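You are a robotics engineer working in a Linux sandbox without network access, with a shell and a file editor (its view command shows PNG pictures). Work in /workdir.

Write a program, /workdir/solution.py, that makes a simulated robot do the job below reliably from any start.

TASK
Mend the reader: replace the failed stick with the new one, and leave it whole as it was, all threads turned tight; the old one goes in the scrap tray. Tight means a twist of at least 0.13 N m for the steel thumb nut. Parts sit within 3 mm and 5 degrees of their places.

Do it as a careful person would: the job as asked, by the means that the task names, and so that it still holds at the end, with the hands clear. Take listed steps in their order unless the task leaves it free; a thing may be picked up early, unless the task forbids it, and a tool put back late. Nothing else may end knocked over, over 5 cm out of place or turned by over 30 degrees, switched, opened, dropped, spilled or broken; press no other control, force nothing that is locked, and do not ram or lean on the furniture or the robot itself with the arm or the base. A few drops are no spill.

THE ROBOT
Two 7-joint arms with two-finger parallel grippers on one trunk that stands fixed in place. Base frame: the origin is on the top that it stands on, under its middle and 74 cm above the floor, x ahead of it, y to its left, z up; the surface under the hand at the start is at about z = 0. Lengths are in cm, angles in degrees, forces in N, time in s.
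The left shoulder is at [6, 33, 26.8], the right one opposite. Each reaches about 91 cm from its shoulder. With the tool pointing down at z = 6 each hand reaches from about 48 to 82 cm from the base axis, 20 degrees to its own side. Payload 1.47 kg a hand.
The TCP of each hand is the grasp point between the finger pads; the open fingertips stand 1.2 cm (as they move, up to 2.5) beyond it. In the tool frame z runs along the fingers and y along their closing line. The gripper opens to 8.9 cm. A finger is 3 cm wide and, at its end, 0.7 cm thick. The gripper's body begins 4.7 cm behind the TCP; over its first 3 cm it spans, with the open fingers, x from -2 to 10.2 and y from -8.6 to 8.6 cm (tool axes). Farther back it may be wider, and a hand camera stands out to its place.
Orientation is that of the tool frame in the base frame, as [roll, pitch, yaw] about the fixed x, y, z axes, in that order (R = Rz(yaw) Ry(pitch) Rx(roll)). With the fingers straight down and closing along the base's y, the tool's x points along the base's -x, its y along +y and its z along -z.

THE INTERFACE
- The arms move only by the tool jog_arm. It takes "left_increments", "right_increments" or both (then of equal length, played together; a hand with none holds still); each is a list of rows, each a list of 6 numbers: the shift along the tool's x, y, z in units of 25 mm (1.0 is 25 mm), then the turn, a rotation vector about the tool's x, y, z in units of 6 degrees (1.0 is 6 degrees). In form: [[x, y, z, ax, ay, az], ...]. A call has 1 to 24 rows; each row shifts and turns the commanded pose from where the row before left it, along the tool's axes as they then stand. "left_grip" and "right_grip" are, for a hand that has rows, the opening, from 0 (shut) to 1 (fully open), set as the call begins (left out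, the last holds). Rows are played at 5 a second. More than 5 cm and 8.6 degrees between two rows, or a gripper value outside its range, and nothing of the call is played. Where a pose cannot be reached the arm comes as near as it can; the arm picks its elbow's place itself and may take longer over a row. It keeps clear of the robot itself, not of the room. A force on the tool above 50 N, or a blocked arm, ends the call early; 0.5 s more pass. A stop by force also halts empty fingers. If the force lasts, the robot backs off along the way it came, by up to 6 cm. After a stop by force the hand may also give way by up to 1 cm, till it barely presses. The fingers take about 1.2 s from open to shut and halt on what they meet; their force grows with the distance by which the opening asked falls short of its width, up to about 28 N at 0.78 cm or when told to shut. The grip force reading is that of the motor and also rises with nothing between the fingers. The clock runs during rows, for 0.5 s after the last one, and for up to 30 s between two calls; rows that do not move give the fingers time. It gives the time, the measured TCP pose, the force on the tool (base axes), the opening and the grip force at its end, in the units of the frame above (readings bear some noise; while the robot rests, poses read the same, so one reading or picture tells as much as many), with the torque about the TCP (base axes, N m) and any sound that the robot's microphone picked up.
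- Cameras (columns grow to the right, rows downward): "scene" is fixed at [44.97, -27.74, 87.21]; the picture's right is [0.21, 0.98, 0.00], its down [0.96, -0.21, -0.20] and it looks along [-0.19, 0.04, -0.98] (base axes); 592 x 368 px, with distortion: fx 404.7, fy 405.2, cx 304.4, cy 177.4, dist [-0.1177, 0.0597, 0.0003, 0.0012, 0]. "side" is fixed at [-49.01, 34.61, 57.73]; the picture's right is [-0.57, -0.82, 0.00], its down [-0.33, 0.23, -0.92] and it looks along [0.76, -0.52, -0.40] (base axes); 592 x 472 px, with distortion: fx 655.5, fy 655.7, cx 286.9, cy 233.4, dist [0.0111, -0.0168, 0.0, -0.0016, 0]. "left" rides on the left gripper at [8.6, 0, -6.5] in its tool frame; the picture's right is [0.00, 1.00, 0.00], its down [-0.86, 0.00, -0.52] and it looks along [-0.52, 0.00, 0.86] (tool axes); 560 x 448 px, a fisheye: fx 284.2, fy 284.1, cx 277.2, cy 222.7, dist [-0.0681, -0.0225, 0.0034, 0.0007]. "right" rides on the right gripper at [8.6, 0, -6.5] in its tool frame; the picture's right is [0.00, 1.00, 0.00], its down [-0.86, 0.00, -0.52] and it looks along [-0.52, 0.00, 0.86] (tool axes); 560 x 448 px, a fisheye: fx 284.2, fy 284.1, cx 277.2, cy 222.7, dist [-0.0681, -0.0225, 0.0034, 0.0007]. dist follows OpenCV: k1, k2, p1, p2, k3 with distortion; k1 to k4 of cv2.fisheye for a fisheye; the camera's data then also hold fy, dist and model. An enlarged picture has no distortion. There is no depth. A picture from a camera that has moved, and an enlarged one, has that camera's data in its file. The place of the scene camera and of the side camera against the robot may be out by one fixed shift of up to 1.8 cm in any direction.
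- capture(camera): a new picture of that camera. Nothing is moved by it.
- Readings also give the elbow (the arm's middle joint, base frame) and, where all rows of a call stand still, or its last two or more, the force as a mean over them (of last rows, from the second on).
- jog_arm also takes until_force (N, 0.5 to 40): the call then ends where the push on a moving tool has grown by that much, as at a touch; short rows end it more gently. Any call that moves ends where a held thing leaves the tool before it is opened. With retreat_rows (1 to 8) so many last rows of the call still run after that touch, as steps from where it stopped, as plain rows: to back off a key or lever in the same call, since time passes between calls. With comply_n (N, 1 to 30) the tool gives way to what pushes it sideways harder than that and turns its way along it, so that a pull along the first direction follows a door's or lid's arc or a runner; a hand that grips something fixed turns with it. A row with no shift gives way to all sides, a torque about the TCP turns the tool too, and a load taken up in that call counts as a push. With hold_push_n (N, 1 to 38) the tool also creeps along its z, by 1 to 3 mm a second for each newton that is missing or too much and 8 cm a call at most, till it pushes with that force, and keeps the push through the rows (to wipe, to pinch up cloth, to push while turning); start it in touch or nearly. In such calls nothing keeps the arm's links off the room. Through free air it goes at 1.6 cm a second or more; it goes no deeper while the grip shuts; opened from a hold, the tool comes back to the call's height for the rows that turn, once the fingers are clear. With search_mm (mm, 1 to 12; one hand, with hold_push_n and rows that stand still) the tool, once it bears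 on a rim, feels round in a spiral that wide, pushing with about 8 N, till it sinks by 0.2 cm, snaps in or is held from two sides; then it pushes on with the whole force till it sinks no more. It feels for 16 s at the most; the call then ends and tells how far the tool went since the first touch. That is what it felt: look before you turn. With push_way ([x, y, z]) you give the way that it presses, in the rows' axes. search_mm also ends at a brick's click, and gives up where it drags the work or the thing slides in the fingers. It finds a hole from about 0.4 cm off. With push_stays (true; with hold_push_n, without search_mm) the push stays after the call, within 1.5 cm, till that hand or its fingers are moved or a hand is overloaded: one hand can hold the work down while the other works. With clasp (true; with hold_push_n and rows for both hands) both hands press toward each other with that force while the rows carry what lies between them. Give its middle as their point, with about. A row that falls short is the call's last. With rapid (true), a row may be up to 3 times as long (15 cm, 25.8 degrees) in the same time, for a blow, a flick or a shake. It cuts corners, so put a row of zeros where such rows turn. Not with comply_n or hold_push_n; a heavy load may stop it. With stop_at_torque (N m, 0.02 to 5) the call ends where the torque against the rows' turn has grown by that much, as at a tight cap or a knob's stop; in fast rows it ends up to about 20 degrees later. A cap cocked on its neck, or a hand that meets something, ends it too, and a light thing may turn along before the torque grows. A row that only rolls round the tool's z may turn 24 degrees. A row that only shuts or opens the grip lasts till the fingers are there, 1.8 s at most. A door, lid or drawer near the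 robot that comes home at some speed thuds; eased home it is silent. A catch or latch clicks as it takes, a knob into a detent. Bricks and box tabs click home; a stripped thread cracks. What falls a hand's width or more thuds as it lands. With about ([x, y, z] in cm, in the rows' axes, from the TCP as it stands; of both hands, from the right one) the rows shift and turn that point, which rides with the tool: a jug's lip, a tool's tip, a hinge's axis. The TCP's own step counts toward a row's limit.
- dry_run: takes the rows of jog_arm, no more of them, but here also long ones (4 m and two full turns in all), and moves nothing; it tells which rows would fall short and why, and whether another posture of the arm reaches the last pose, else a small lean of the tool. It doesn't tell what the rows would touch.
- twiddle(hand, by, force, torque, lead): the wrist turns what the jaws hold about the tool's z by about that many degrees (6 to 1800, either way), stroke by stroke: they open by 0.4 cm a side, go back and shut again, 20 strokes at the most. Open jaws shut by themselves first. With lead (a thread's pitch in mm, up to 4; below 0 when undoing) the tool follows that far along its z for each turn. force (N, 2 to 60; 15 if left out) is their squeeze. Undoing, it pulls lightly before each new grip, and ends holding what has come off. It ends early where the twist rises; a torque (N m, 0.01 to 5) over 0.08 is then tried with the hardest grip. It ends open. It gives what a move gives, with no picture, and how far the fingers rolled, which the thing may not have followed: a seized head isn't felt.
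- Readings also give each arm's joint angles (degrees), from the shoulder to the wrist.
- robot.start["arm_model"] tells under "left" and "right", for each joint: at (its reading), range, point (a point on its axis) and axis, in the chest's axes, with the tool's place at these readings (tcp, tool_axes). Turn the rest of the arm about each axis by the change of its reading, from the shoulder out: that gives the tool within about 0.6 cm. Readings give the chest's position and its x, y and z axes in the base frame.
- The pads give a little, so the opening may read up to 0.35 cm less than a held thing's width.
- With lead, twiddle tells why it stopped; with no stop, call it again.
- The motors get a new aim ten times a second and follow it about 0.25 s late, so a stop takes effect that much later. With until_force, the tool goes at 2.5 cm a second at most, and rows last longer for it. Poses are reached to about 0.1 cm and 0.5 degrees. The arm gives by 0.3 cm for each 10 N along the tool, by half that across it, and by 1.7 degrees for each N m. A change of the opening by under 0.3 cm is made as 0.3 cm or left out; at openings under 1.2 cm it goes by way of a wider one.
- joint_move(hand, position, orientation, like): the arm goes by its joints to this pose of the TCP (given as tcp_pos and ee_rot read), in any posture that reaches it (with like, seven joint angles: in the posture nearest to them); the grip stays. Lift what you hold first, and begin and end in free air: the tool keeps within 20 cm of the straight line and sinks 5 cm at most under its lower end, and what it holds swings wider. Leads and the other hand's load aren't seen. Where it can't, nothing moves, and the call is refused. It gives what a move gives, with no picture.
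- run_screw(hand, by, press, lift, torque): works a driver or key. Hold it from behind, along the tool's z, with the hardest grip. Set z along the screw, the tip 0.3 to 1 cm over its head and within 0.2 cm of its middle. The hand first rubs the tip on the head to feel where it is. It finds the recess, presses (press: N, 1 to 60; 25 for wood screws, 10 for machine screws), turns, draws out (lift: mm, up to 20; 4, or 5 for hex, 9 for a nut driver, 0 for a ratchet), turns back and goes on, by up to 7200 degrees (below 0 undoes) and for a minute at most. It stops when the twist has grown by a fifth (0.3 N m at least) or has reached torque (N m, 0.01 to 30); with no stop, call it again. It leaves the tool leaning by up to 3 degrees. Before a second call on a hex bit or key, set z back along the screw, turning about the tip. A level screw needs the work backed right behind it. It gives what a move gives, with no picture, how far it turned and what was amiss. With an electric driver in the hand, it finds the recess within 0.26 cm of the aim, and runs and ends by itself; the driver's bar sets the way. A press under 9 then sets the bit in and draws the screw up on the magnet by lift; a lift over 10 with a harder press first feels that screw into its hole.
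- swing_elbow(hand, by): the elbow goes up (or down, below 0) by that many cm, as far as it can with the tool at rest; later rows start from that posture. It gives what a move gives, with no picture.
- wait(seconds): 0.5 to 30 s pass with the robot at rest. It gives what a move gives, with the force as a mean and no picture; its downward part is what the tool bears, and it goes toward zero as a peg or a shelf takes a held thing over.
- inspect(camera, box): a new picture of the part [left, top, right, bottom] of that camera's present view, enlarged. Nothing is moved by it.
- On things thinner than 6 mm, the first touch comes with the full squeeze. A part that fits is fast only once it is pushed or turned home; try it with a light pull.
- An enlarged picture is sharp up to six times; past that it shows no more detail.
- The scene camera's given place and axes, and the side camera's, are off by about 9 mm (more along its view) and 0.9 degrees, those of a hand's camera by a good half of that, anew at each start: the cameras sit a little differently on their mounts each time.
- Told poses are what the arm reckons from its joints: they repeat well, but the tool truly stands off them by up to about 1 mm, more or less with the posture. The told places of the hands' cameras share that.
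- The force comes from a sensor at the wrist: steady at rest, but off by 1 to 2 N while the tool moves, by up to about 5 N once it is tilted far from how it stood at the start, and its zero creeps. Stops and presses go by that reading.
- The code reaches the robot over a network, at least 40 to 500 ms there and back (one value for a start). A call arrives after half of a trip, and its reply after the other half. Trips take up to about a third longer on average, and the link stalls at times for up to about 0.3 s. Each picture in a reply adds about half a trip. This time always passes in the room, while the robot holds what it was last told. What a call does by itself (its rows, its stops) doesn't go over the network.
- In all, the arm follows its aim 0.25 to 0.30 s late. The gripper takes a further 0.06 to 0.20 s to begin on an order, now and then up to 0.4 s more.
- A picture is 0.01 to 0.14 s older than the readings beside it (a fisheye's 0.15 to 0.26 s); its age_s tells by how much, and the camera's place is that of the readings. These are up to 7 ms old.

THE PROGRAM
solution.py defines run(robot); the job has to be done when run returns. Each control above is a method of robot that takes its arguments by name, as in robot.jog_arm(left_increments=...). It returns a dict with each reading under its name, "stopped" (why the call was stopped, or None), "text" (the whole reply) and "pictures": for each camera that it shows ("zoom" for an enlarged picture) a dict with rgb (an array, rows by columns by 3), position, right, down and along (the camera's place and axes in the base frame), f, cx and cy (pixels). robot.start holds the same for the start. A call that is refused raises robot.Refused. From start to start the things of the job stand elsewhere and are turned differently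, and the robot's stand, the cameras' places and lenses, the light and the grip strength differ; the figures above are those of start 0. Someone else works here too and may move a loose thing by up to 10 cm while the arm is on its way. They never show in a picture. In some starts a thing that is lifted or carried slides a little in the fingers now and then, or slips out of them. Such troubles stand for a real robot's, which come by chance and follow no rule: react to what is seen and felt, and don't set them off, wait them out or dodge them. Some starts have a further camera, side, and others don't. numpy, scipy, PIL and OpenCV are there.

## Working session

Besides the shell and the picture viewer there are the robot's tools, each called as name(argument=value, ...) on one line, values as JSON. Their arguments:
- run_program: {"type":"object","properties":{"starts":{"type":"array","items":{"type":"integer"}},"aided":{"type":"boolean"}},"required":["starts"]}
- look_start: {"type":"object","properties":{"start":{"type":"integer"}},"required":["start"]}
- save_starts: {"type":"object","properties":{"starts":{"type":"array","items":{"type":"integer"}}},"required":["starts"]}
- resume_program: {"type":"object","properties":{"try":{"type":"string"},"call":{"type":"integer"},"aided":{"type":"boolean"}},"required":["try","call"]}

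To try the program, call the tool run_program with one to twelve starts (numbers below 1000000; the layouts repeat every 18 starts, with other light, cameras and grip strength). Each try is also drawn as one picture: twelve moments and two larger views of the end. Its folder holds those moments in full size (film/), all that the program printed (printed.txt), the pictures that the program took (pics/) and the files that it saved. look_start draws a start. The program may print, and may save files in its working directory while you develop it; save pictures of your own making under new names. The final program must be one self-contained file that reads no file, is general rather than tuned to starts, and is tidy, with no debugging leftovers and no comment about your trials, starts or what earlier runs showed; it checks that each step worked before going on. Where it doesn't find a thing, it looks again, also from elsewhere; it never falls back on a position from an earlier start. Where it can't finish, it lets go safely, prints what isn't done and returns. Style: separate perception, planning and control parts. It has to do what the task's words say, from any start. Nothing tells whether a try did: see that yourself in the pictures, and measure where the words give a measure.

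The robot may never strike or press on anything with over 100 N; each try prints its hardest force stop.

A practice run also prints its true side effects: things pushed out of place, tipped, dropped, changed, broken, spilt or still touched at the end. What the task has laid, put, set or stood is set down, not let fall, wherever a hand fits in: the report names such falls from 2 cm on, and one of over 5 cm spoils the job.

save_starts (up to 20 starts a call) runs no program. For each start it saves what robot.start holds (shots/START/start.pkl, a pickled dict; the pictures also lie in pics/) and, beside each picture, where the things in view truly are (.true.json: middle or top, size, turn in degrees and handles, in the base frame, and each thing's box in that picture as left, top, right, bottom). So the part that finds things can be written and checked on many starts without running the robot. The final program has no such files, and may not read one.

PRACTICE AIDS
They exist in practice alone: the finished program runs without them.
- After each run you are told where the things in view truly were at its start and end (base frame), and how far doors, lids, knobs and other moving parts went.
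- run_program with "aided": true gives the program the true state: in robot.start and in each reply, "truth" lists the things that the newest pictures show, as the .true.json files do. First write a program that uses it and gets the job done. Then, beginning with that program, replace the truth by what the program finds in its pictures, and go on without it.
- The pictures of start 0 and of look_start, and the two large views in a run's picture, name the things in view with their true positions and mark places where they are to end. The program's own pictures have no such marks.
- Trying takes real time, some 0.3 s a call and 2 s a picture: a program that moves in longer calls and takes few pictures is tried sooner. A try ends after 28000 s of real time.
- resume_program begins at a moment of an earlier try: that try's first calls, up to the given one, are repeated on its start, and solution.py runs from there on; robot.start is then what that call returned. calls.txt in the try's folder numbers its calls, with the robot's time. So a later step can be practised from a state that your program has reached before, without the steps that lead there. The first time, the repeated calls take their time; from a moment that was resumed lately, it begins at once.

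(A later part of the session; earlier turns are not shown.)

```bash
cd /workdir && wc -l src/*.py && cat src/50_job.py
```

```text
   176 src/00_head.py
   275 src/10_parts.py
   250 src/20_vision.py
   242 src/25_search.py
   133 src/27_world.py
    99 src/30_arms.py
   257 src/33_planner.py
   180 src/36_grasps.py
   257 src/40_arm.py
   217 src/43_scout.py
   281 src/46_handler.py
   387 src/50_job.py
  2754 total


# ======================================================================================
# The job
# ======================================================================================

class Job(Handler):
    SWING = 23.5        # how far the jaws may roll to each side beside the hood
    TIGHT, JUST_TIGHT = 0.22, 0.17      # N m, the second for jaws that slip; the task asks for 0.13 at least
    PLUG_HOLDS, STICK_HOLDS = (36, 38, 40), (25, 32, 36)    # how hard the reader is held down, from try to try

    def __init__(self, robot):
        super().__init__(robot)
        self.seats = dict(SEATS)

    def steps(self):
        first, second = NUTS
        return [("find the reader, the new stick and the tray", self.survey),
                ("undo the first nut", lambda: self.unscrew(first)),
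                ("put the first nut aside", lambda: self.transfer(first)),
                ("undo the second nut", lambda: self.unscrew(second)),
                ("put the second nut aside", lambda: self.transfer(second)),
                ("take the hood off", lambda: self.transfer("hood")),
                ("take the heat sink off", lambda: self.transfer("heat sink")),
                ("look into the reader", self.look_inside),
                ("pull the plug", self.pull_plug),
                ("put the plug aside", lambda: self.transfer("plug")),
                ("draw the old stick from its socket", self.unseat_stick),
                ("put the old stick in the tray", self.scrap_stick),
                ("lay the new stick in", self.lay_stick),
                ("push the new stick home", self.seat_stick),
                ("push the plug in", self.fit_plug),
                ("put the heat sink on", lambda: self.fit_cover("heat sink")),
                ("put the hood on", lambda: self.fit_cover("hood")),
                ("put the first nut on", lambda: self.fit_nut(first)),
                ("tighten the first nut", lambda: self.tighten(first)),
                ("put the second nut on", lambda: self.fit_nut(second)),
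                ("tighten the second nut", lambda: self.tighten(second)),
                ("check the work", self.check)]

    def seat(self, name):
        return self.world.pose("reader") @ self.seats[name]

    # ---- finding things

    def survey(self):
        world = self.world
        for name in SEATS:
            if name != "new stick":
                world.put(name, SEATS[name], "reader")
        self.discover("reader")
        self.map_table()
        for hand in HANDS[::-1]:
            self.calibrate(self.use(hand))
        self.align_overhead()
        self.discover("tray")
        self.discover("new stick")
        self.map_table()

    def look_over(self, name):
        """Looks at a thing from straight above; gives the arm that did."""
        for _ in range(4):
            pose = self.world.pose(name)
            arm = self.hover_over(place_of(pose), 12, yaw_of(pose) + np.arange(0, 360, 45))
            if self.locate(arm, name):
                return arm
        raise Failure(f"the {name} does not stay where it is seen")

    def look_inside(self):
        """Only the open reader shows at which end its socket is."""
        before = self.world.pose("reader")
        self.look_over("reader")
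        if apart(before, self.world.pose("reader"))[1] > 90:
            for name in ("heat sink", "hood", *NUTS):
                self.seats[name] = turn(z=180) @ self.seats[name]

    # ---- nuts

    def grab_nut(self, nut, way):
        """Puts open jaws round a nut, rolled back for a stroke; gives the arm and that pose."""
        for _ in range(3):
            arm, grasp = self.reach_for(nut, swing=self.SWING)
            start = self.seat(nut) @ grasp @ turn(z=-way * self.SWING)
            if self.come_down(arm, start):
                return arm, start
            arm.rise(self.HOVER)
        raise Failure(f"the fingers can't get round the {nut}")

    def stroke(self, arm, way, firm, **options):
        """Shuts the jaws and rolls them through one stroke, a firm one slowly; way 1 tightens and -1 undoes."""
        rows, squeeze = (12, 1.0) if firm else (2, 0.4)
        roll = [0, 0, 0, 0, 0, way * 2 * self.SWING / rows]
        stopped = arm.jog([STILL] + [roll] * rows, NUT_GRASP.width - squeeze, **options)
        if abs(arm.opening - NUT_GRASP.width) > 0.3:
            raise Failure("the nut is not between the fingers")
        return stopped

    def swing_back(self, arm, start):
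        roll = np.clip(between(arm.aim, start)[5] / 2, -24, 24)
        arm.jog([STILL] + [[0, 0, 0, 0, 0, roll]] * 2, NUT_GRASP.width + 0.6)

    def unscrew(self, nut):
        arm, start = self.grab_nut(nut, -1)
        for count in range(1, 80):
            self.stroke(arm, -1, firm=count <= 2)
            if count >= 42 and count % 3 == 0 and self.light_pull(arm) < 1.6:
                arm.grip(NUT_GRASP.opening)
                arm.rise(self.HOVER)
                self.world.put(nut, raised(self.seats[nut], THREAD_LENGTH), "reader")
                return
            self.swing_back(arm, start)
        raise Failure(f"the {nut} does not come off its thread")

    @staticmethod
    def light_pull(arm):
        """Pulls lightly at what the jaws hold and lets it down again; gives the force that it withstood."""
        rest, lift = arm.force, arm.step_along(UP, 0.13)
        arm.jog([lift, lift, STILL, STILL])
        pull = rest[2] - arm.force[2]
        arm.jog([-lift, -lift])
        return pull

    def fit_nut(self, nut):
        self.transfer(nut, [Place("reader", raised(self.seats[nut], THREAD_LENGTH))], self.start_nut, self.SWING)

    def start_nut(self, arm, pose):
        """Lowers a nut onto its thread.  One that is upside down, which doesn't show, sinks past the thread's start."""
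        if not self.thread_on(arm, pose, STUD_TOP - pose[2, 3]):
            return False
        arm.feel(raised(arm.aim, -self.height_over(arm, pose) - THREAD_LENGTH), 5, 0.1)
        if self.height_over(arm, pose) < -0.27:
            self.turn_over(arm.load)
            self.fallen[arm.load] = []
            return False
        return self.height_over(arm, pose) < 0.18

    def run_down(self, arm, start):
        """Turns a nut until two strokes in a row have ended at the full twist; tells whether they did."""
        stops = 0
        for count in range(70):
            twist = self.TIGHT if count < 56 else self.JUST_TIGHT
            stopped = self.stroke(arm, 1, firm=stops > 0 or not 0 < count < 40, stop_at_torque=twist)
            stops = stops + 1 if stopped and "torque" in stopped else 0
            if stops == 2:
                return True
            self.swing_back(arm, start)
        return False

    def tighten(self, nut):
        for _ in range(2):
            arm, start = self.grab_nut(nut, 1)
            tight = self.run_down(arm, start)
            arm.grip(NUT_GRASP.opening)
            arm.rise(self.HOVER)
            self.world.put(nut, self.seats[nut], "reader")
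            self.locate(arm, nut, self.seat(nut))
            seen = self.refit(arm, nut, (0.5, 0.5, 0, 0, 0, 0))
            if tight and seen and near(nut, self.seat(nut), self.world.pose(nut), 0.25, 4):
                return
        raise Failure(f"the {nut} does not come tight on the hood")

    # ---- covers

    def fit_cover(self, name):
        place = Place("reader", self.seats[name])
        self.transfer(name, [place], functools.partial(self.slide_on, depth=STUD_TOP - place.offset[2, 3]))

    # ---- work with two hands

    def take_places(self, holds, works):
        """Brings one hand near a hold on the reader and the other near its work on it.

        Gives the holding arm, its tool pose, the working arm and its pose in the reader's frame.
        """
        world = self.world
        for _ in range(4):
            hand, *chosen = self.planner.choose_pair(*[[(world.pose("reader") @ pose, *rest) for pose, *rest in options]
                                                       for options in (holds, works)])
            holder, worker = self.use(hand), self.arms[other_hand(hand)]
            hold, work = holds[chosen[0]], works[chosen[1]]
            if self.stand_by(holder, *hold[:2]):
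                tool = world.pose("reader") @ hold[0]
                if self.stand_by(worker, *work[:2]):
                    return holder, tool, worker, work[0]
            self.stand_back(holder, worker)
        raise Failure("the hands do not get to their places at the reader")

    def stand_by(self, arm, pose, opening):
        tool = self.world.pose("reader") @ pose
        arm.grip(opening)
        return self.travel(arm, tool @ shift(z=-5.5), tool) and self.locate(arm, "reader")

    def stand_back(self, holder, worker):
        """Draws the free hands back along their fingers, and sends the holding one away."""
        for arm in (worker, holder):
            if not arm.at_rest and not arm.load:
                arm.move(arm.pose @ shift(z=-8), pace=1.5)
        self.rest(holder)

    def join_in(self, worker, work, grasp):
        """Grips with the second hand once the first has its hold; tells whether that went well."""
        if not self.locate(worker, "reader", self.world.pose("reader") @ work):
            return False
        tool = self.world.pose("reader") @ work
        return self.come_down(worker, tool, -tool[:3, 2]) and self.close_on(worker, grasp)

    @staticmethod
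    def press_down(arm, tool, force):
        """Leans shut fingers on the reader until they bear this force."""
        if arm.feel(raised(tool, 0.7), 6, 0.5):
            return False
        arm.zero_force()
        arm.feel(raised(tool, -0.4), 4, 0.15)
        return arm.is_at(tool, 0.4) and arm.bear(force)

    def pull_plug(self):
        grasp = GRASPS["plug"]
        works = [(SEATS["plug"] @ turn(z=yaw) @ pose, grasp.opening, cost + abs(yaw) / 40)
                 for yaw in (0, -25, 25) for pose, cost in grasps_of("plug")]
        for force in self.PLUG_HOLDS:
            if self.world.parent("plug") != "reader":
                return
            holder, hold, worker, work = self.take_places(stick_presses(), works)
            to_socket = self.world.pose("reader")[:3, 0]    # a press away from it would unseat the stick
            if self.press_down(holder, hold, force * UP - 3 * to_socket) and self.join_in(worker, work, grasp):
                tool = worker.pose
                if worker.urge(UP, 0.6 * force + 5, 1.2):
                    worker.feel(raised(tool, 1.6), 8, 0.2)
                is_out = worker.push[2] > -3.5 and abs(worker.opening - grasp.width) < 0.25
                worker.ease()
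                if is_out:
                    self.attach(worker, "plug", tool)
            holder.ease()
            if not worker.load:
                worker.grip(grasp.opening)
            self.stand_back(holder, worker)
        if self.world.parent("plug") == "reader":
            raise Failure("the plug does not come out")

    def fit_plug(self):
        """Stands the plug in its hole and presses it home; without a click it has to withstand a light pull."""
        places = [Place("reader", raised(SEATS["plug"], PLUG_PROUD) @ turn(z=yaw), abs(yaw) / 40)
                  for yaw in (0, -20, 20)]
        for _ in range(3):
            self.transfer("plug", places, functools.partial(self.slide_on, depth=PIN_LENGTH - PLUG_PROUD))
            if self.press_plug() or self.plug_holds():
                return self.world.put("plug", SEATS["plug"], "reader")
        raise Failure("the plug does not go home")

    def press_plug(self):
        """Presses on the plug with shut fingers; tells whether it clicked."""
        poses, _, costs = map(np.array, zip(*plug_presses()))
        for _ in range(4):
            hand, index = self.planner.choose_visit(self.world.pose("reader") @ poses, extra=costs)
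            arm = self.use(hand)
            if self.stand_by(arm, poses[index], 0.0):
                self.press_down(arm, self.world.pose("reader") @ poses[index], 39 * UP)
                clicked = bool(arm.heard)
                arm.ease()
                arm.rise(self.HOVER)
                return clicked
        return False

    def plug_holds(self):
        arm, grasp = self.reach_for("plug")
        holds = (self.come_down(arm, self.world.pose("plug") @ grasp) and self.close_on(arm, GRASPS["plug"])
                 and self.light_pull(arm) > 2.5)
        arm.grip(GRASPS["plug"].opening)
        arm.rise(self.HOVER)
        return holds

    def slide_stick(self, name, way, travel, force):
        """Pushes (way 1) or pulls (-1) the stick in the bay while the other hand holds the reader down."""
        works = [(self.world.offset(name) @ shift(-0.1) @ pose, STICK_GRASP.opening, cost)
                 for pose, cost in grasps_of(name)]
        holder, hold, worker, work = self.take_places(plate_presses(), works)
        if self.press_down(holder, hold, force * UP) and self.join_in(worker, work, STICK_GRASP):
            tool, along = worker.pose, way * self.world.pose("reader")[:3, 0]
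            if way > 0:
                worker.bear(4 * UP)
            if worker.urge(along, force + 3, travel) and way < 0:
                worker.ease()
                worker.feel(shift(*travel * along) @ tool, 4, 0.1)
            worker.ease()
        worker.grip(STICK_GRASP.opening)
        holder.ease()
        self.stand_back(holder, worker)
        self.measure_stick(worker, name)

    def measure_stick(self, arm, name):
        """How far the stick lies behind its seat."""
        seat = self.seats[name]
        self.world.put(name, seat @ shift(-STICK_TRAVEL / 2), "reader")
        self.locate(arm, "reader")
        if not self.refit(arm, name, (0.7, 0.15, 0, 0, 0, 1.5)):
            raise Failure(f"the {name} is not in the bay")
        self.locate(arm, "reader")

    def stick_gap(self, name):
        return self.seats[name][0, 3] - self.world.offset(name)[0, 3]

    def unseat_stick(self):
        self.measure_stick(self.look_over("reader"), "old stick")
        for force in self.STICK_HOLDS:
            self.slide_stick("old stick", -1, max(STICK_TRAVEL - self.stick_gap("old stick"), 0.1), force)
            if self.stick_gap("old stick") > STICK_TRAVEL - 0.14:
                return
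        raise Failure("the old stick does not leave its socket")

    def seat_stick(self):
        for force in self.STICK_HOLDS:
            self.slide_stick("new stick", 1, self.stick_gap("new stick") + 0.6, force)
            if self.stick_gap("new stick") < 0.12:
                self.world.put("new stick", self.seats["new stick"], "reader")
                return
        raise Failure("the new stick does not go home")

    # ---- sticks

    def scrap_stick(self):
        places = [Place("tray", flat(x, 0, TRAY_FLOOR, yaw) @ shift(0.28), abs(x) / 2)
                  for x in (0, -1.2, 1.2) for yaw in (0, 180)]
        self.transfer("old stick", places, self.set_down)

    def lay_stick(self):
        place = Place("reader", SEATS["new stick"] @ shift(-STICK_TRAVEL - 0.04))
        self.transfer("new stick", [place], functools.partial(self.slide_on, depth=0.45))

    # ---- the end

    def check(self):
        """A last look at the whole reader; then the hands go away."""
        self.look_over("reader")
        self.clear_view()

    def back_off(self):
        """Takes the strain off the hands and draws them back from their work."""
        for arm in self.arms.values():
            with contextlib.suppress(Failure):
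                if not arm.at_rest:
                    arm.ease()
                    if not arm.load and arm.asked_opening < arm.opening - 0.2:
                        arm.grip(arm.opening + 1.1)
        for arm in self.arms.values():
            with contextlib.suppress(Failure):
                if arm.pose[2, 3] < 12:
                    arm.feel(raised(arm.pose, 3) if arm.load else arm.pose @ shift(z=-8), 8, 0.5)

    def attempt(self, step):
        """Does a step, and begins it anew if it fails; the third failure is final."""
        for arm in self.arms.values():
            arm.dead_ends.clear()
        for _ in range(2):
            try:
                return step()
            except Failure as trouble:
                print(f"Trouble: {trouble}; beginning the step again.")
                self.back_off()
        return step()

    def let_go(self):
        """Sets down what is still held, if need be where the hand is, and takes the hands away."""
        self.back_off()
        for arm in self.arms.values():
            with contextlib.suppress(Failure):
                if arm.load:
                    self.transfer(arm.load)
            with contextlib.suppress(Failure):
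                if arm.load:
                    arm.feel(raised(arm.pose, -arm.pose[2, 3]), 4, 0.4)
                    self.release(arm, Place(None, self.world.pose(arm.load)))
        with contextlib.suppress(Failure):
            self.clear_view()


def run(robot):
    job = Job(robot)
    steps = job.steps()
    for index, (label, step) in enumerate(steps):
        try:
            job.attempt(step)
        except Exception as trouble:    # whatever it is, the hands must let go safely
            print(f"Could not {label}: {trouble}.")
            job.let_go()
            print("Not done: " + "; ".join(label for label, _ in steps[index:]) + ".")
            return
    print("The reader is mended.")
```

```bash
cd /workdir && cat src/46_handler.py
```

```text
class Handler(Scout):
    """Takes parts, carries them and sets them down."""

    HOVER = 4.5     # how far over its work a hand stops to look
    TRIES = ((0, 0), (0, 0.1), (0, -0.1), (0.12, 0), (-0.12, 0))

    def goals(self, places, grasp):
        """The tool poses that put a part, held like this, in each place, and their costs."""
        tools = np.array([self.world.at(place) for place in places]) @ grasp
        drops = [0.05 if place.parent else 1.15 for place in places]
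        return tools, [place.cost for place in places] + table_costs(tools, drops)

    def ways_to_hold(self, name, places):
        """The grasps of a part where it is: (spin of the part, grasp, cost)."""
        world = self.world
        if name in self.fallen:
            options = fallen_grasps(name, world.pose(name), world.solids(without=[name]), self.planner.random)
            return [(spin, grasp, cost + self.goals(places, grasp)[1].min()) for spin, grasp, cost in options]
        free_yaw = not SHAPES[name].repeat and world.root(name) != "reader"
        return [(turn(z=yaw), *grasp) for yaw in range(0, 360, 30 if free_yaw else 360) for grasp in grasps_of(name)]

    def reach_for(self, name, places=(), swing=0.0, place_swing=0.0):
        """Brings an open hand over a part and measures it; gives the arm and the grasp.

        places: where the part may have to go next.
        """
        world = self.world
        for _ in range(5):
            options = self.ways_to_hold(name, places)
            hand, index = self.planner.choose_visit(
                [world.pose(name) @ spin @ grasp for spin, grasp, _ in options], swing=swing,
                goals=(lambda k: self.goals(places, options[k][1])) if places else None, goal_swing=place_swing,
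                extra=np.array([cost for _, _, cost in options]))
            spin, grasp, _ = options[index]
            world.put(name, world.offset(name) @ spin, world.parent(name))
            arm, tool = self.use(hand), world.pose(name) @ grasp
            arm.grip(GRASPS[name].opening)
            focus = world.pose(name) if world.root(name) == "reader" else None
            if self.travel(arm, raised(tool, self.HOVER), tool, swing) and self.locate(arm, name, focus):
                return arm, grasp
        raise Unreachable(f"no hand gets over the {name}")

    def come_down(self, arm, tool, way=UP):
        """Brings the fingers round a part, from that side; tells whether they got there freely."""
        above = shift(*2.4 * unit(way - way @ tool[:3, 1] * tool[:3, 1])) @ tool
        if not arm.feel(above, 6, 0.5) and arm.is_at(above):
            arm.settle(above)
            arm.zero_force()
            if arm.is_at(tool, 0.12 if arm.feel(tool, 5, 0.4) else 0.25):
                return True
        arm.dead_ends.append(tool)
        return False

    def close_on(self, arm, grasp):
        """Shuts the fingers hard; tells whether they hold something of the grasp's width."""
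        arm.grip(grasp.width - 1)
        return abs(arm.opening - grasp.width) < 0.25

    def attach(self, arm, name, tool):
        """Notes that the fingers shut on the part at this tool pose, which centred and squared it."""
        held = inverse(tool) @ self.world.pose(name)
        square = turn(y=np.degrees(np.arctan2(held[0, 2], held[2, 2]))) @ turn(z=0 if held[1, 1] > 0 else 180)
        self.world.put(name, shift(held[0, 3], 0, held[2, 3]) @ square, arm.name)

    def release(self, arm, place):
        name, topples = arm.load, place.parent is None and lean_of(place.offset) < 45
        self.world.put(name, levelled(place.offset) if topples else place.offset, place.parent)
        self.fallen.pop(name, None)
        arm.grip(GRASPS[name].opening)
        arm.rise(self.HOVER)

    def take(self, name, places, place_swing=0.0):
        """Picks a part up; gives the arm that has it."""
        world = self.world
        for _ in range(4):
            arm, grasp = self.reach_for(name, places, place_swing=place_swing)
            parent, offset = world.parent(name), world.offset(name)
            if self.come_down(arm, world.pose(name) @ grasp) and self.close_on(arm, GRASPS[name]):
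                tool = arm.pose
                self.attach(arm, name, tool)
                arm.feel(raised(tool, 2.2), 9, 0.25)
                if arm.push[2] > -4:    # more would be the reader, caught on the part
                    return arm
                arm.feel(tool, 8, 0.3)
                world.put(name, offset, parent)
            arm.grip(GRASPS[name].opening)
            arm.rise(self.HOVER)
        raise Unreachable(f"the {name} could not be picked up")

    def carry_to(self, arm, places, swing=0.0):
        """Carries the load over one of its places, measures both and gives that place."""
        world, name = self.world, arm.load
        long_part = SHAPES[name].radius > 6
        for _ in range(5):
            tools, costs = self.goals(places, inverse(world.offset(name)))
            index = self.planner.choose_goal(arm.name, tools, costs, swing)
            place, hover = places[index], raised(tools[index], 3.0)
            if place.parent and long_part:      # it would hide its place
                sides = np.array([hover @ shift(y=aside) for aside in (-7, 7)])
                hover = self.planner.cleared(arm.name, sides[self.planner.choose_goal(arm.name, sides)])
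            focus = world.at(place) if place.parent == "reader" and not long_part else None
            arrived = self.travel(arm, hover, tools[index], swing)
            if arrived and (place.parent is None or self.locate(arm, place.parent, focus)):
                self.check_load(arm)
                return place
        raise Unreachable(f"the hand does not get over the place for the {name}")

    def check_load(self, arm):
        """Measures how the load sits in the fingers, in which it may have slid."""
        for spans in ((0.4, 0, 0.3, 0, 5, 0), (1.2, 0, 0.8, 0, 16, 0)):
            if self.refit(arm, arm.load, spans):
                return
        self.shed(arm)

    def shed(self, arm):
        """Lowers a load that hangs anyhow in the fingers until the bare table bears it, and lets it go."""
        name, places = arm.load, self.parking.places(arm.load)
        tools, costs = self.goals(places, inverse(self.world.offset(name)))
        index = self.planner.choose_goal(arm.name, tools, costs)
        arm.rise(0.6 * SHAPES[name].radius)
        if not self.travel(arm, lifted(tools[index], arm.pose[2, 3]), tools[index]):
            raise Unreachable(f"the hand does not get over a place for the {name}")
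        arm.feel(tools[index], 6, 0.3)
        self.release(arm, places[index])
        raise Dropped(f"the {name} slid in the fingers")

    def tool_for(self, arm, pose):
        return pose @ inverse(self.world.offset(arm.load))

    def height_over(self, arm, pose):
        return self.world.pose(arm.load)[2, 3] - pose[2, 3]

    def set_down(self, arm, pose):
        """Lowers the load to this pose, or until the fingers touch just short of it; tells whether it went."""
        droop = -carry(self.tool_for(arm, pose), finger_points(arm.opening))[:, 2].min()
        pose = raised(pose, max(droop, 0))
        tool = self.tool_for(arm, pose)
        arm.settle(raised(tool, self.height_over(arm, pose)))
        if not arm.feel(raised(tool, 0.5), 5, 0.4):
            arm.feel(raised(tool, -0.4), 3.5, 0.1)
        return self.height_over(arm, pose) < 0.35

    def thread_on(self, arm, pose, depth):
        """Starts the load on studs or in a hole that it meets so far above this pose."""
        for x, y in self.TRIES:
            tool = self.tool_for(arm, pose @ shift(x, y))
            arm.move(raised(tool, self.height_over(arm, pose)), raised(tool, depth + 0.35), pace=1.5)
            arm.settle(raised(tool, depth + 0.35))
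            arm.zero_force()
            for wiggled in (False, True):
                if wiggled:
                    arm.wiggle()
                arm.feel(raised(arm.aim, depth - 0.5 - self.height_over(arm, pose)), 4.5, 0.09)
                if self.height_over(arm, pose) < depth - 0.3:
                    return True
            arm.rise(0.5)
        return False

    def slide_on(self, arm, pose, depth):
        """Starts the load like that and lowers it all the way; tells whether it is down."""
        if not self.thread_on(arm, pose, depth):
            return False
        arm.feel(raised(arm.aim, -self.height_over(arm, pose) - 0.1), 7, 0.12)
        return self.height_over(arm, pose) < 0.18

    def put_aside(self, arm, pose):
        """Lowers the load to one of its refuges; tells whether it went."""
        if arm.load != "plug" or lean_of(pose) > 45:
            return self.set_down(arm, pose)
        self.slide_on(arm, pose, PIN_LENGTH)
        return self.height_over(arm, pose) < PIN_LENGTH - 0.3

    def refuges(self, name):
        """Where a part can wait.  The plug can't stand on its pin, so it is stood in the bore of a nut."""
        if name == "plug":
            places = [Place(nut, flat(0, 0, NUT_HEIGHT, yaw)) for nut in NUTS for yaw in range(0, 360, 45)]
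        else:
            places = self.parking.places(name)
        if name not in self.fallen or SHAPES[name].repeat:
            return places
        if name in NUTS:    # let go aslant, it topples on its face; one held upside down is put down as it is
            leans = (-40, -20, 20, 40) + (180,) * (self.world.parent(name) in HANDS)
            places += [Place(None, place.offset @ aslant(name, lean), place.cost + abs(lean) / 20)
                       for place in places[:25] for lean in leans]
        return places + self.halfway_places(name)

    def halfway_places(self, name):
        """Where a round part that one grasp can't right is laid on its side, so that the next one can."""
        spots = [place.offset for place in self.parking.places(name, 40)]
        costs = self.planner.ease_of([spot @ shift(-2, 0, 2.5) @ pointing_down(0, -45) for spot in spots])
        return [Place(None, spots[k] @ aslant(name, -lean) @ turn(z=spin), costs[k] / 2 + lean / 18)
                for k in np.argsort(costs)[:12] for lean in (90, 112) for spin in (0, 180)]

    def drag(self, name):
        """Draws a loose part that no hand can take out into the open, with shut fingers on its top."""
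        world, planner, pose = self.world, self.planner, self.world.pose(name)
        top = [*carry(pose, (0, 0, SHAPES[name].face / 2))[:2], carry(pose, SHAPES[name].corners())[:, 2].max()]
        options = top_presses(top, (15, 30), world.solids(without=[name]))
        if not options:
            raise Failure(f"the fingers can't get at the {name} at all")
        tools, _, extra = map(np.array, zip(*options))
        shifts, costs = self.parking.drags(name)
        costs += np.min([planner.ease_of(shifts @ shift(*top[:2], 3) @ pointing_down(yaw_of(pose) + azimuth))
                         for azimuth in (0, 180)], 0)
        hand, index = planner.choose_visit(tools, goals=lambda k: (shifts @ tools[k], costs), extra=extra)
        arm = self.use(hand)
        arm.grip(2.5)
        if self.travel(arm, raised(tools[index], self.HOVER), tools[index]) and self.locate(arm, name):
            tool = shift(*place_of(world.pose(name)) - place_of(pose)) @ tools[index]
            way = shifts[planner.choose_goal(hand, shifts @ tool, costs)]
            arm.grip(0)
            if not arm.feel(raised(tool, 0.8), 6, 0.5) and arm.feel(raised(tool, -0.5), 3, 0.1):
                arm.glide([way @ arm.aim], 0.4, hold_push_n=5, push_way=(-UP @ tool[:3, :3]).tolist())
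                world.move(name, way @ world.pose(name))
            arm.rise(self.HOVER)
            arm.grip(GRASPS[name].opening)
            self.find_fallen(name)

    def move_part(self, name, places, lower, swing=0.0):
        """One try to put a part, which a hand may have already, in one of its places."""
        arm = self.arms.get(self.world.parent(name)) or self.take(name, places, swing)
        place = self.carry_to(arm, places, swing)
        if lower(arm, self.world.at(place)):
            self.release(arm, place)
            return self.confirm(arm, name)
        arm.rise(2.5)
        if place.parent is None:
            self.floor.block(carry(place.offset, SHAPES[name].corners()))
        return False

    def transfer(self, name, places=None, lower=None, swing=0.0):
        """Puts a part in one of its places, or aside if none is given.

        A part that fell, that no hand brings there in one go or that won't go in twice is first put aside,
        and one that can't even be put aside is first dragged.
        lower: brings an arm's load down to a pose and tells whether it went.
        """
        detour, stuck, misses = False, False, 0
        for _ in range(12):
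            aside = places is None or detour or name in self.fallen
            try:
                if stuck:
                    stuck = detour = False
                    self.drag(name)
                elif aside:
                    detour = not self.move_part(name, self.refuges(name), self.put_aside)
                    if places is None and not detour:
                        return
                elif self.move_part(name, places, lower, swing):
                    return
                else:
                    misses += 1
                    detour = misses % 2 == 0
            except Dropped as drop:
                print(f"Trouble: {drop}; looking for it.")
                self.find_fallen(name)
            except Unreachable as trouble:
                print(f"Trouble: {trouble}; trying another way.")
                detour, stuck = True, aside and self.world.parent(name) is None
        raise Failure(f"the {name} does not go into its place")

    def confirm(self, arm, name):
        """Looks whether a part that was let go stands in its place; if not, it counts as fallen."""
        world = self.world
        place = Place(world.parent(name), world.offset(name))
        if place.parent:
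            self.locate(arm, name, world.pose(name) if place.parent == "reader" else None)
        limits = (1.0, 8) if place.parent in (None, "tray") else (0.35, 4)
        spans = (0.5, 0.3, 0.2, 0, 2, 0) if "stick" in name else (0.5, 0.5, 0, 0, 0, 3 * bool(SHAPES[name].repeat))
        upright = lean_of(world.pose(name)) < 45
        if not (upright and self.refit(arm, name, spans) and near(name, world.at(place), world.pose(name), *limits)):
            self.find_fallen(name)
            if not (upright and near(name, world.at(place), world.pose(name), *limits)):
                return False
            self.fallen.pop(name, None)
            world.put(name, inverse(world.at(Place(place.parent, UPRIGHT))) @ world.pose(name), place.parent)
        if place.parent and SHAPES[name].repeat < 360:      # it is centred by its bore or pin
            world.put(name, place.offset, place.parent)
        return True
```

```bash
cd /workdir && cat src/43_scout.py src/27_world.py
```

```text
class Scout(Mover):
    """Looks for things, moving the cameras where it must."""

    SURE, CLEAR = 0.52, 0.74    # the ratings from which a thing counts as seen, and as seen beyond doubt
    READER_SLACK = (0, 0, 0.15, 0.3, 0.3, 0)

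    def __init__(self, robot):
        super().__init__(robot)
        self.overhead = Camera(robot, "scene", doubt=3.0)
        self.overhead_pose = self.overhead.first.pose
        self.parking = Parking(self.arms, self.world, self.floor)
        self.fallen = {}    # the parts that lie anyhow, each with the views that showed it

    def view(self, arm, points=None):
        """A view from a hand, or from the overhead camera if there is no arm."""
        if arm is None:
            spheres = np.vstack([MAST[:-1]] + [each.chain.body(each.joints) for each in self.arms.values()])
            return self.overhead.view(self.overhead_pose, [Ball(ball[:3], ball[3] + 1.5) for ball in spheres], points)
        other = self.arms[other_hand(arm.name)]
        screens = [solid.grown(0.15) for solid in hand_solids(arm.pose, arm.opening)[:5]]
        if not other.at_rest:
            screens += [solid.grown(0.3) for solid in hand_solids(other.pose, other.opening)]
        return arm.camera.view(arm.pose @ arm.mount, screens, points, arm.pose)

    def all_but(self, name):
        """The other things, made a little larger so that none, and so no twin, can be taken for this one."""
        return [solid.grown(0.15) for solid in self.world.solids(without=[name, *self.world.riders(name)])]

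    def rate(self, arm, name, guess, focus=None):
        """Looks closely for a thing at about this pose."""
        shape, doubt = self.world.shape(name), (arm.camera if arm else self.overhead).doubt
        view = self.view(arm, frame_of(shape, guess, 1.3) if focus is None else around(focus, 6.5, 4.2, 1))
        slack = self.READER_SLACK if name == "reader" and arm else STILL
        ray = place_of(guess) - view.eye
        step = min(0.03 * np.linalg.norm(ray), 1.8)
        count = round(0.7 * doubt / step)
        if doubt:
            slack = (0, 0, 0.8 * step, 1, 1, 0)
        return best_of(identify(view, shape, shift(*k * step * unit(ray)) @ guess, self.all_but(name), slack)
                       for k in range(-count, count + 1))

    def sightings(self, arm, name, middle, reach):
        """Searches a whole picture for a thing and rates the likeliest places."""
        shape = self.world.shape(name)
        for _, guess in search(self.view(arm), shape, middle, reach):
            if self.world.knows(name):      # of the ways round that look alike, it is the nearest
                change = wrap(yaw_of(self.world.pose(name)) - yaw_of(guess))
                guess = guess @ turn(z=180 * (abs(change) > 90) if shape.repeat else change)
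            yield self.rate(arm, name, guess)

    def note(self, name, sightings):
        """Takes the first clear sighting, or else the best one if that is good enough; gives its rating or 0."""
        best = Sighting(0.0, None)
        for sighting in sightings:
            best = best_of([best, sighting])
            if best.rating > self.CLEAR:
                break
        if best.rating < self.SURE:
            return 0.0
        self.world.put(name, best.pose)
        return best.rating

    def spot(self, arm, name, middle, reach):
        return self.note(name, self.sightings(arm, name, middle, reach))

    def tour(self, places, height):
        """Brings an empty hand over each of the places that one can reach; yields its arm and the place."""
        for place in places:
            with contextlib.suppress(Unreachable):
                yield self.hover_over(place, height), place

    def find(self, arm, name):
        """Looks for a thing that is not where it was: nearby, from higher up, then all over the table."""
        last = self.world.pose(name)
        for height in (14, 22, 30):
            if arm.pose[2, 3] < height:
                arm.glide([lifted(arm.pose, height)])
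            if self.spot(arm, name, place_of(last), 14):
                return
        if name in GRASPS and not arm.load:
            raise Dropped(f"the {name} is not where it was")
        self.discover(name)

    def discover(self, name):
        """Searches the table about the reader: from above, then with the hands where that left doubt."""
        self.clear_view()
        middle = place_of(self.world.pose("reader")) if self.world.knows("reader") else np.array([28.0, -14.0, 0.0])
        rating = self.spot(None, name, middle, 40)
        if rating < self.CLEAR:
            places = ([place_of(self.world.pose(name))] if rating else []) + self.floor.least_known(middle)
            if not any(self.spot(arm, name, place, 18) for arm, place in self.tour(places, 27)):
                raise Failure(f"the {name} is nowhere to be seen")
        self.world.put(name, levelled(self.world.pose(name)))

    def locate(self, arm, name, focus=None):
        """Notes where a thing, with all that rides on it, is now; true if about where it was thought."""
        name = self.world.root(name)
        before = self.world.pose(name)
        if name in self.fallen:
            if not self.follow_fallen(arm, name, [before], self.fallen[name][:2], self.SURE):
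                raise Dropped(f"the {name} is not where it fell")
        else:
            rating, pose = self.rate(arm, name, levelled(before), focus)
            here = Sighting(rating * (1.25 if near(name, before, pose, 0.6, 3) else 1), pose)   # it is likely there
            if not self.note(name, itertools.chain([here], self.sightings(arm, name, place_of(before), 12))):
                self.find(arm, name)
                return False
        return near(name, before, self.world.pose(name), 1.3, 8)

    def refit(self, arm, name, spans):
        """Looks how a part sits in its place or in the fingers; tells whether it was seen there."""
        guess = self.world.pose(name)
        shape = FALLEN_SHAPES[name] if name in self.fallen else SHAPES[name]
        view = self.view(arm, frame_of(shape, guess, 0.7))
        slack = (0.03, 0.03, 0.03, 0.3, 0.3, 0.3 * bool(shape.repeat))
        rating, pose = best_fit(view, shape, guess, spans, slack, self.world.solids(without=[name]))
        if rating > self.SURE:
            self.world.move(name, pose)
        return rating > self.SURE

    def candidates(self, arm, name, middle):
        """The three likeliest spots where a part may lie anyhow, each as its sightings and the close view."""
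        shape, whole, spots = FALLEN_SHAPES[name], self.view(arm), []
        tops = self.floor.grid.grown(self.floor.terrain(self.world, without=[name]), shape.radius + 1)
        height_at = functools.partial(self.floor.grid.read, tops)
        for rough in distinct(whole, shape, search_fallen(whole, name, middle, 11, height_at, 4)):
            view = self.view(arm, frame_of(shape, rough, 2.2))
            sightings = best_first(fit_fallen([view], shape, guess, self.all_but(name), self.planner.random)
                                   for guess in [rough] + search_fallen(view, name, place_of(rough), 2.5, height_at, 1))
            if sightings[0].rating > self.SURE:
                spots.append((sightings, view))
        return sorted(spots, key=lambda spot: -spot[0][0].rating)[:3]

    def follow_fallen(self, arm, name, guesses, views, enough):
        """Adds a view to the earlier ones of a fallen part; notes the part if they all agree, and tells so."""
        shape = FALLEN_SHAPES[name]
        views = [*views, self.view(arm, frame_of(shape, guesses[0], 2.2))]
        rating, pose = best_of(fit_fallen(views, shape, guess, self.all_but(name), self.planner.random)
                               for guess in guesses)
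        if rating > enough:
            self.world.put(name, pose)
            self.fallen[name] = views
        return rating > enough

    def second_look(self, name, sightings, view):
        """Looks at such a spot from other sides; tells whether the part is there."""
        guesses = [sighting.pose for sighting in sightings]
        for side, enough in ((1, self.CLEAR), (-1, (self.CLEAR + self.SURE) / 2), (1.6, self.SURE)):
            with contextlib.suppress(Unreachable):
                arm = self.hover_over(place_of(guesses[0]), 12, yaw_of(view.tool) + side * np.array([70, 100, 130]))
                if self.follow_fallen(arm, name, guesses, [view], enough):
                    return True
        return False

    def find_fallen(self, name):
        """Looks for a part that lies anyhow, from all sides and then farther off, until two views agree on it."""
        world, last = self.world, self.world.pose(name)
        for arm in self.arms.values():
            if arm.pose[2, 3] < 13:
                arm.glide([lifted(arm.pose, 13)], 1.5)
        offsets = np.vstack([[0, 0], polygon(0, 0, 6, 3), polygon(0, 0, 16, 6), polygon(0, 0, 30, 10)])
        if not any(self.second_look(name, *spot) for arm, place in self.tour(last[:2, 3] + offsets, 16)
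                   for spot in self.candidates(arm, name, place)):
            raise Failure(f"the {name} is nowhere to be seen")
        if name in NUTS and world.pose(name)[:3, 2] @ last[:3, 2] < -0.5:      # its two faces look alike
            self.turn_over(name)
        if self.parking.lies_free(name):
            world.put(name, levelled(world.pose(name)))
            del self.fallen[name]

    def turn_over(self, nut):
        """Notes that a nut is the other way up than was thought."""
        self.world.move(nut, self.world.pose(nut) @ aslant(nut, 180))

    def map_table(self):
        self.clear_view()
        self.floor.forget()
        self.floor.update(self.view(None), self.world)

    def align_overhead(self):
        """Corrects the overhead camera's place by the reader, which the hands have measured."""
        self.clear_view()
        measured = self.world.pose("reader")
        if self.spot(None, "reader", place_of(measured), 6):
            seen = flat(*place_of(self.world.pose("reader")), yaw_of(self.world.pose("reader")))
            if near("reader", measured, seen, 6, 3):
                self.overhead_pose, self.overhead.doubt = measured @ inverse(seen) @ self.overhead_pose, 0.0
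        self.world.put("reader", measured)

    def calibrate(self, arm):
        """Finds how the hand's camera sits on the hand, from five views of the reader."""
        for _ in range(4):
            stations = self.planner.calibration_poses(arm.name, self.world.pose("reader"))
            self.travel(arm, raised(stations[0], 6), stations[0])
            if not self.spot(arm, "reader", place_of(self.world.pose("reader")), 7):
                self.find(arm, "reader")
                continue
            shape, pose = self.world.shape("reader"), self.world.pose("reader")
            views, poses = [], []
            for station in self.planner.calibration_poses(arm.name, pose):
                if not self.travel(arm, self.planner.cleared(arm.name, station)):
                    continue
                view = self.view(arm, frame_of(shape, pose, 1.5))
                fit = fit_shape([view], shape, pose, (1.6, 1.6, 1.2, 0, 0, 2.5), (0, 0, 0, 1, 1, 0))
                if fit.found > self.SURE:
                    views.append(view)
                    poses.append(fit.pose)
                    pose = flat(*place_of(fit.pose), yaw_of(fit.pose))
            if len(views) >= 4:
                mount, pose, miss = fit_mount(views, shape, poses, arm.mount)
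                if miss < 0.9:
                    arm.mount, arm.camera.doubt = mount, 0.0
                    self.world.put("reader", pose)
                    return
        raise Failure(f"the {arm.name} camera could not be calibrated")


Place = collections.namedtuple("Place", "parent offset cost", defaults=[0.0])    # where a part may be put


class World:
    """Where everything is.  Each thing stands on the table or rides on another thing or a hand."""

    def __init__(self):
        self.places = {}

    def put(self, name, pose, parent=None):
        """Notes a thing's pose, given in its parent's frame if it has one."""
        self.places[name] = parent, pose

    def move(self, name, pose):
        """Notes a thing's pose in the base frame; it keeps its parent."""
        parent = self.parent(name)
        self.put(name, pose if parent is None else inverse(self.pose(parent)) @ pose, parent)

    def at(self, place):
        parent, offset = place[:2]
        return offset if parent is None else self.pose(parent) @ offset

    def pose(self, name):
        return self.at(self.places[name])

    def knows(self, name):
        return name in self.places and (self.parent(name) is None or self.knows(self.parent(name)))

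    def parent(self, name):
        return self.places[name][0]

    def offset(self, name):
        return self.places[name][1]

    def riders(self, name):
        return [rider for rider, (parent, _) in self.places.items() if parent == name]

    def root(self, name):
        parent = self.parent(name)
        return name if parent is None else self.root(parent)

    def things(self, without=()):
        return [name for name in self.places if name in SHAPES and name not in without and self.knows(name)]

    def shape(self, name):
        """A thing's shape together with all that rides on it."""
        whole = copy.deepcopy(SHAPES[name])
        for rider in self.riders(name):
            whole.add(SHAPES[rider], self.offset(rider))
        return whole

    def solids(self, without=()):
        return [solid.moved(self.pose(name)) for name in self.things(without) for solid in SHAPES[name].solids]


class Floor:
    """A map of the table from above: where it is bare and how high the other things may stand."""

    SLOPE, SMALL_THINGS, LOW_THINGS, TALL_THINGS = 2.6, 5.5, 11.5, 27.0

    def __init__(self):
        self.grid = Grid((-12, -85), (80, 60), 0.4)
        self.forget()

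    def forget(self):
        self.known = np.zeros(self.grid.shape, bool)
        self.clutter = np.zeros(self.grid.shape, bool)
        self.heights = np.full(self.grid.shape, np.nan, np.float32)

    def update(self, view, world):
        """Takes in what an overhead view shows of the table between the known things."""
        grid = self.grid
        colours, shown = grid.picture(view, 0.0)
        hidden = np.zeros(grid.shape, np.uint8)
        for name in world.things():
            corners = carry(world.pose(name), SHAPES[name].corners())
            cast = view.eye + (corners - view.eye) * view.eye[2] / (view.eye[2] - corners[:, 2:])
            grid.fill(hidden, np.vstack([corners, cast]), 1)
        seen = shown & (grid.grown(hidden, 1.6) == 0)
        near = seen & (np.linalg.norm(grid.points() - place_of(world.pose("reader")), axis=2) < 22)
        if near.sum() < 500:
            return
        marked, bright = self.marks(colours, near)
        filled = grid.closed(marked & seen, 8) & bright & seen      # blank paper between printed marks
        paper = grid.grown(cv2.GaussianBlur(filled.astype(np.float32), (0, 0), 5 / grid.step) > 0.5, 6) > 0
        closed = grid.closed((marked | filled | paper & bright) & seen, 2.8)
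        self.clutter[seen] = closed[seen]
        self.known |= seen
        depth = self.depth(self.clutter)
        sloped = np.minimum(1.5 + self.SLOPE * depth, self.TALL_THINGS)
        boxy = np.where(grid.grown(depth, 3.6) > 2.2, self.LOW_THINGS, sloped)      # high right to the edge
        self.heights[shown] = (self.clutter * np.where(paper, sloped, boxy))[shown]

    def marks(self, colours, near):
        """Which cells look like neither table nor mat, and which are bright."""
        logs = np.log(colours + 12)
        warmth, greenness = logs[..., 0] - logs[..., 2], logs[..., 1] - logs[..., [0, 2]].mean(2)
        warmth = warmth - np.percentile(warmth[near], 55)
        greenness = greenness - np.median(greenness[near])
        light = logs.mean(2) - np.percentile(logs.mean(2)[near], 35)
        strokes = cv2.morphologyEx(light.astype(np.float32), cv2.MORPH_BLACKHAT, self.grid.disc(1.2))
        marked = (warmth > 0.2) | (warmth < -0.62) | (np.abs(greenness) > 0.12) | (light < -0.8) | (strokes > 0.17)
        return marked, (light > 0.1) & (np.abs(warmth) < 0.2)

    def least_known(self, middle):
        """Places about the middle, those first near which the most is unseen."""
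        places = Grid(middle - 30, middle + 31, 15).points().reshape(-1, 3)
        distances = np.linalg.norm(places - middle, axis=1)
        unseen = self.grid.read(cv2.blur((~self.known).astype(np.float32), (45, 45)), places)
        return [places[k] for k in np.argsort(distances / 60 - np.sqrt(np.maximum(unseen, 0))) if distances[k] < 35]

    def block(self, points):
        """Notes that something stands under these points."""
        layer = np.zeros(self.grid.shape, np.float32)
        self.grid.fill(layer, points, 1)
        self.clutter |= layer > 0

    def depth(self, mask):
        """How far each cell lies inside the mask."""
        return self.grid.step * cv2.distanceTransform(mask.astype(np.uint8), cv2.DIST_L2, 5)

    def terrain(self, world, without=()):
        """The height of all that stands on the table, or may stand where it is unseen."""
        things = np.zeros_like(self.heights)
        for name in world.things(without):
            if world.root(name) not in HANDS:
                corners, layer = carry(world.pose(name), SHAPES[name].corners()), np.zeros_like(things)
                self.grid.fill(layer, corners, corners[:, 2].max())
                things = np.maximum(things, layer)
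        unseen = np.where(self.depth(things == 0) < 9, self.SMALL_THINGS, self.LOW_THINGS)
        return np.maximum(things, np.where(np.isnan(self.heights), unseen, self.heights))
```

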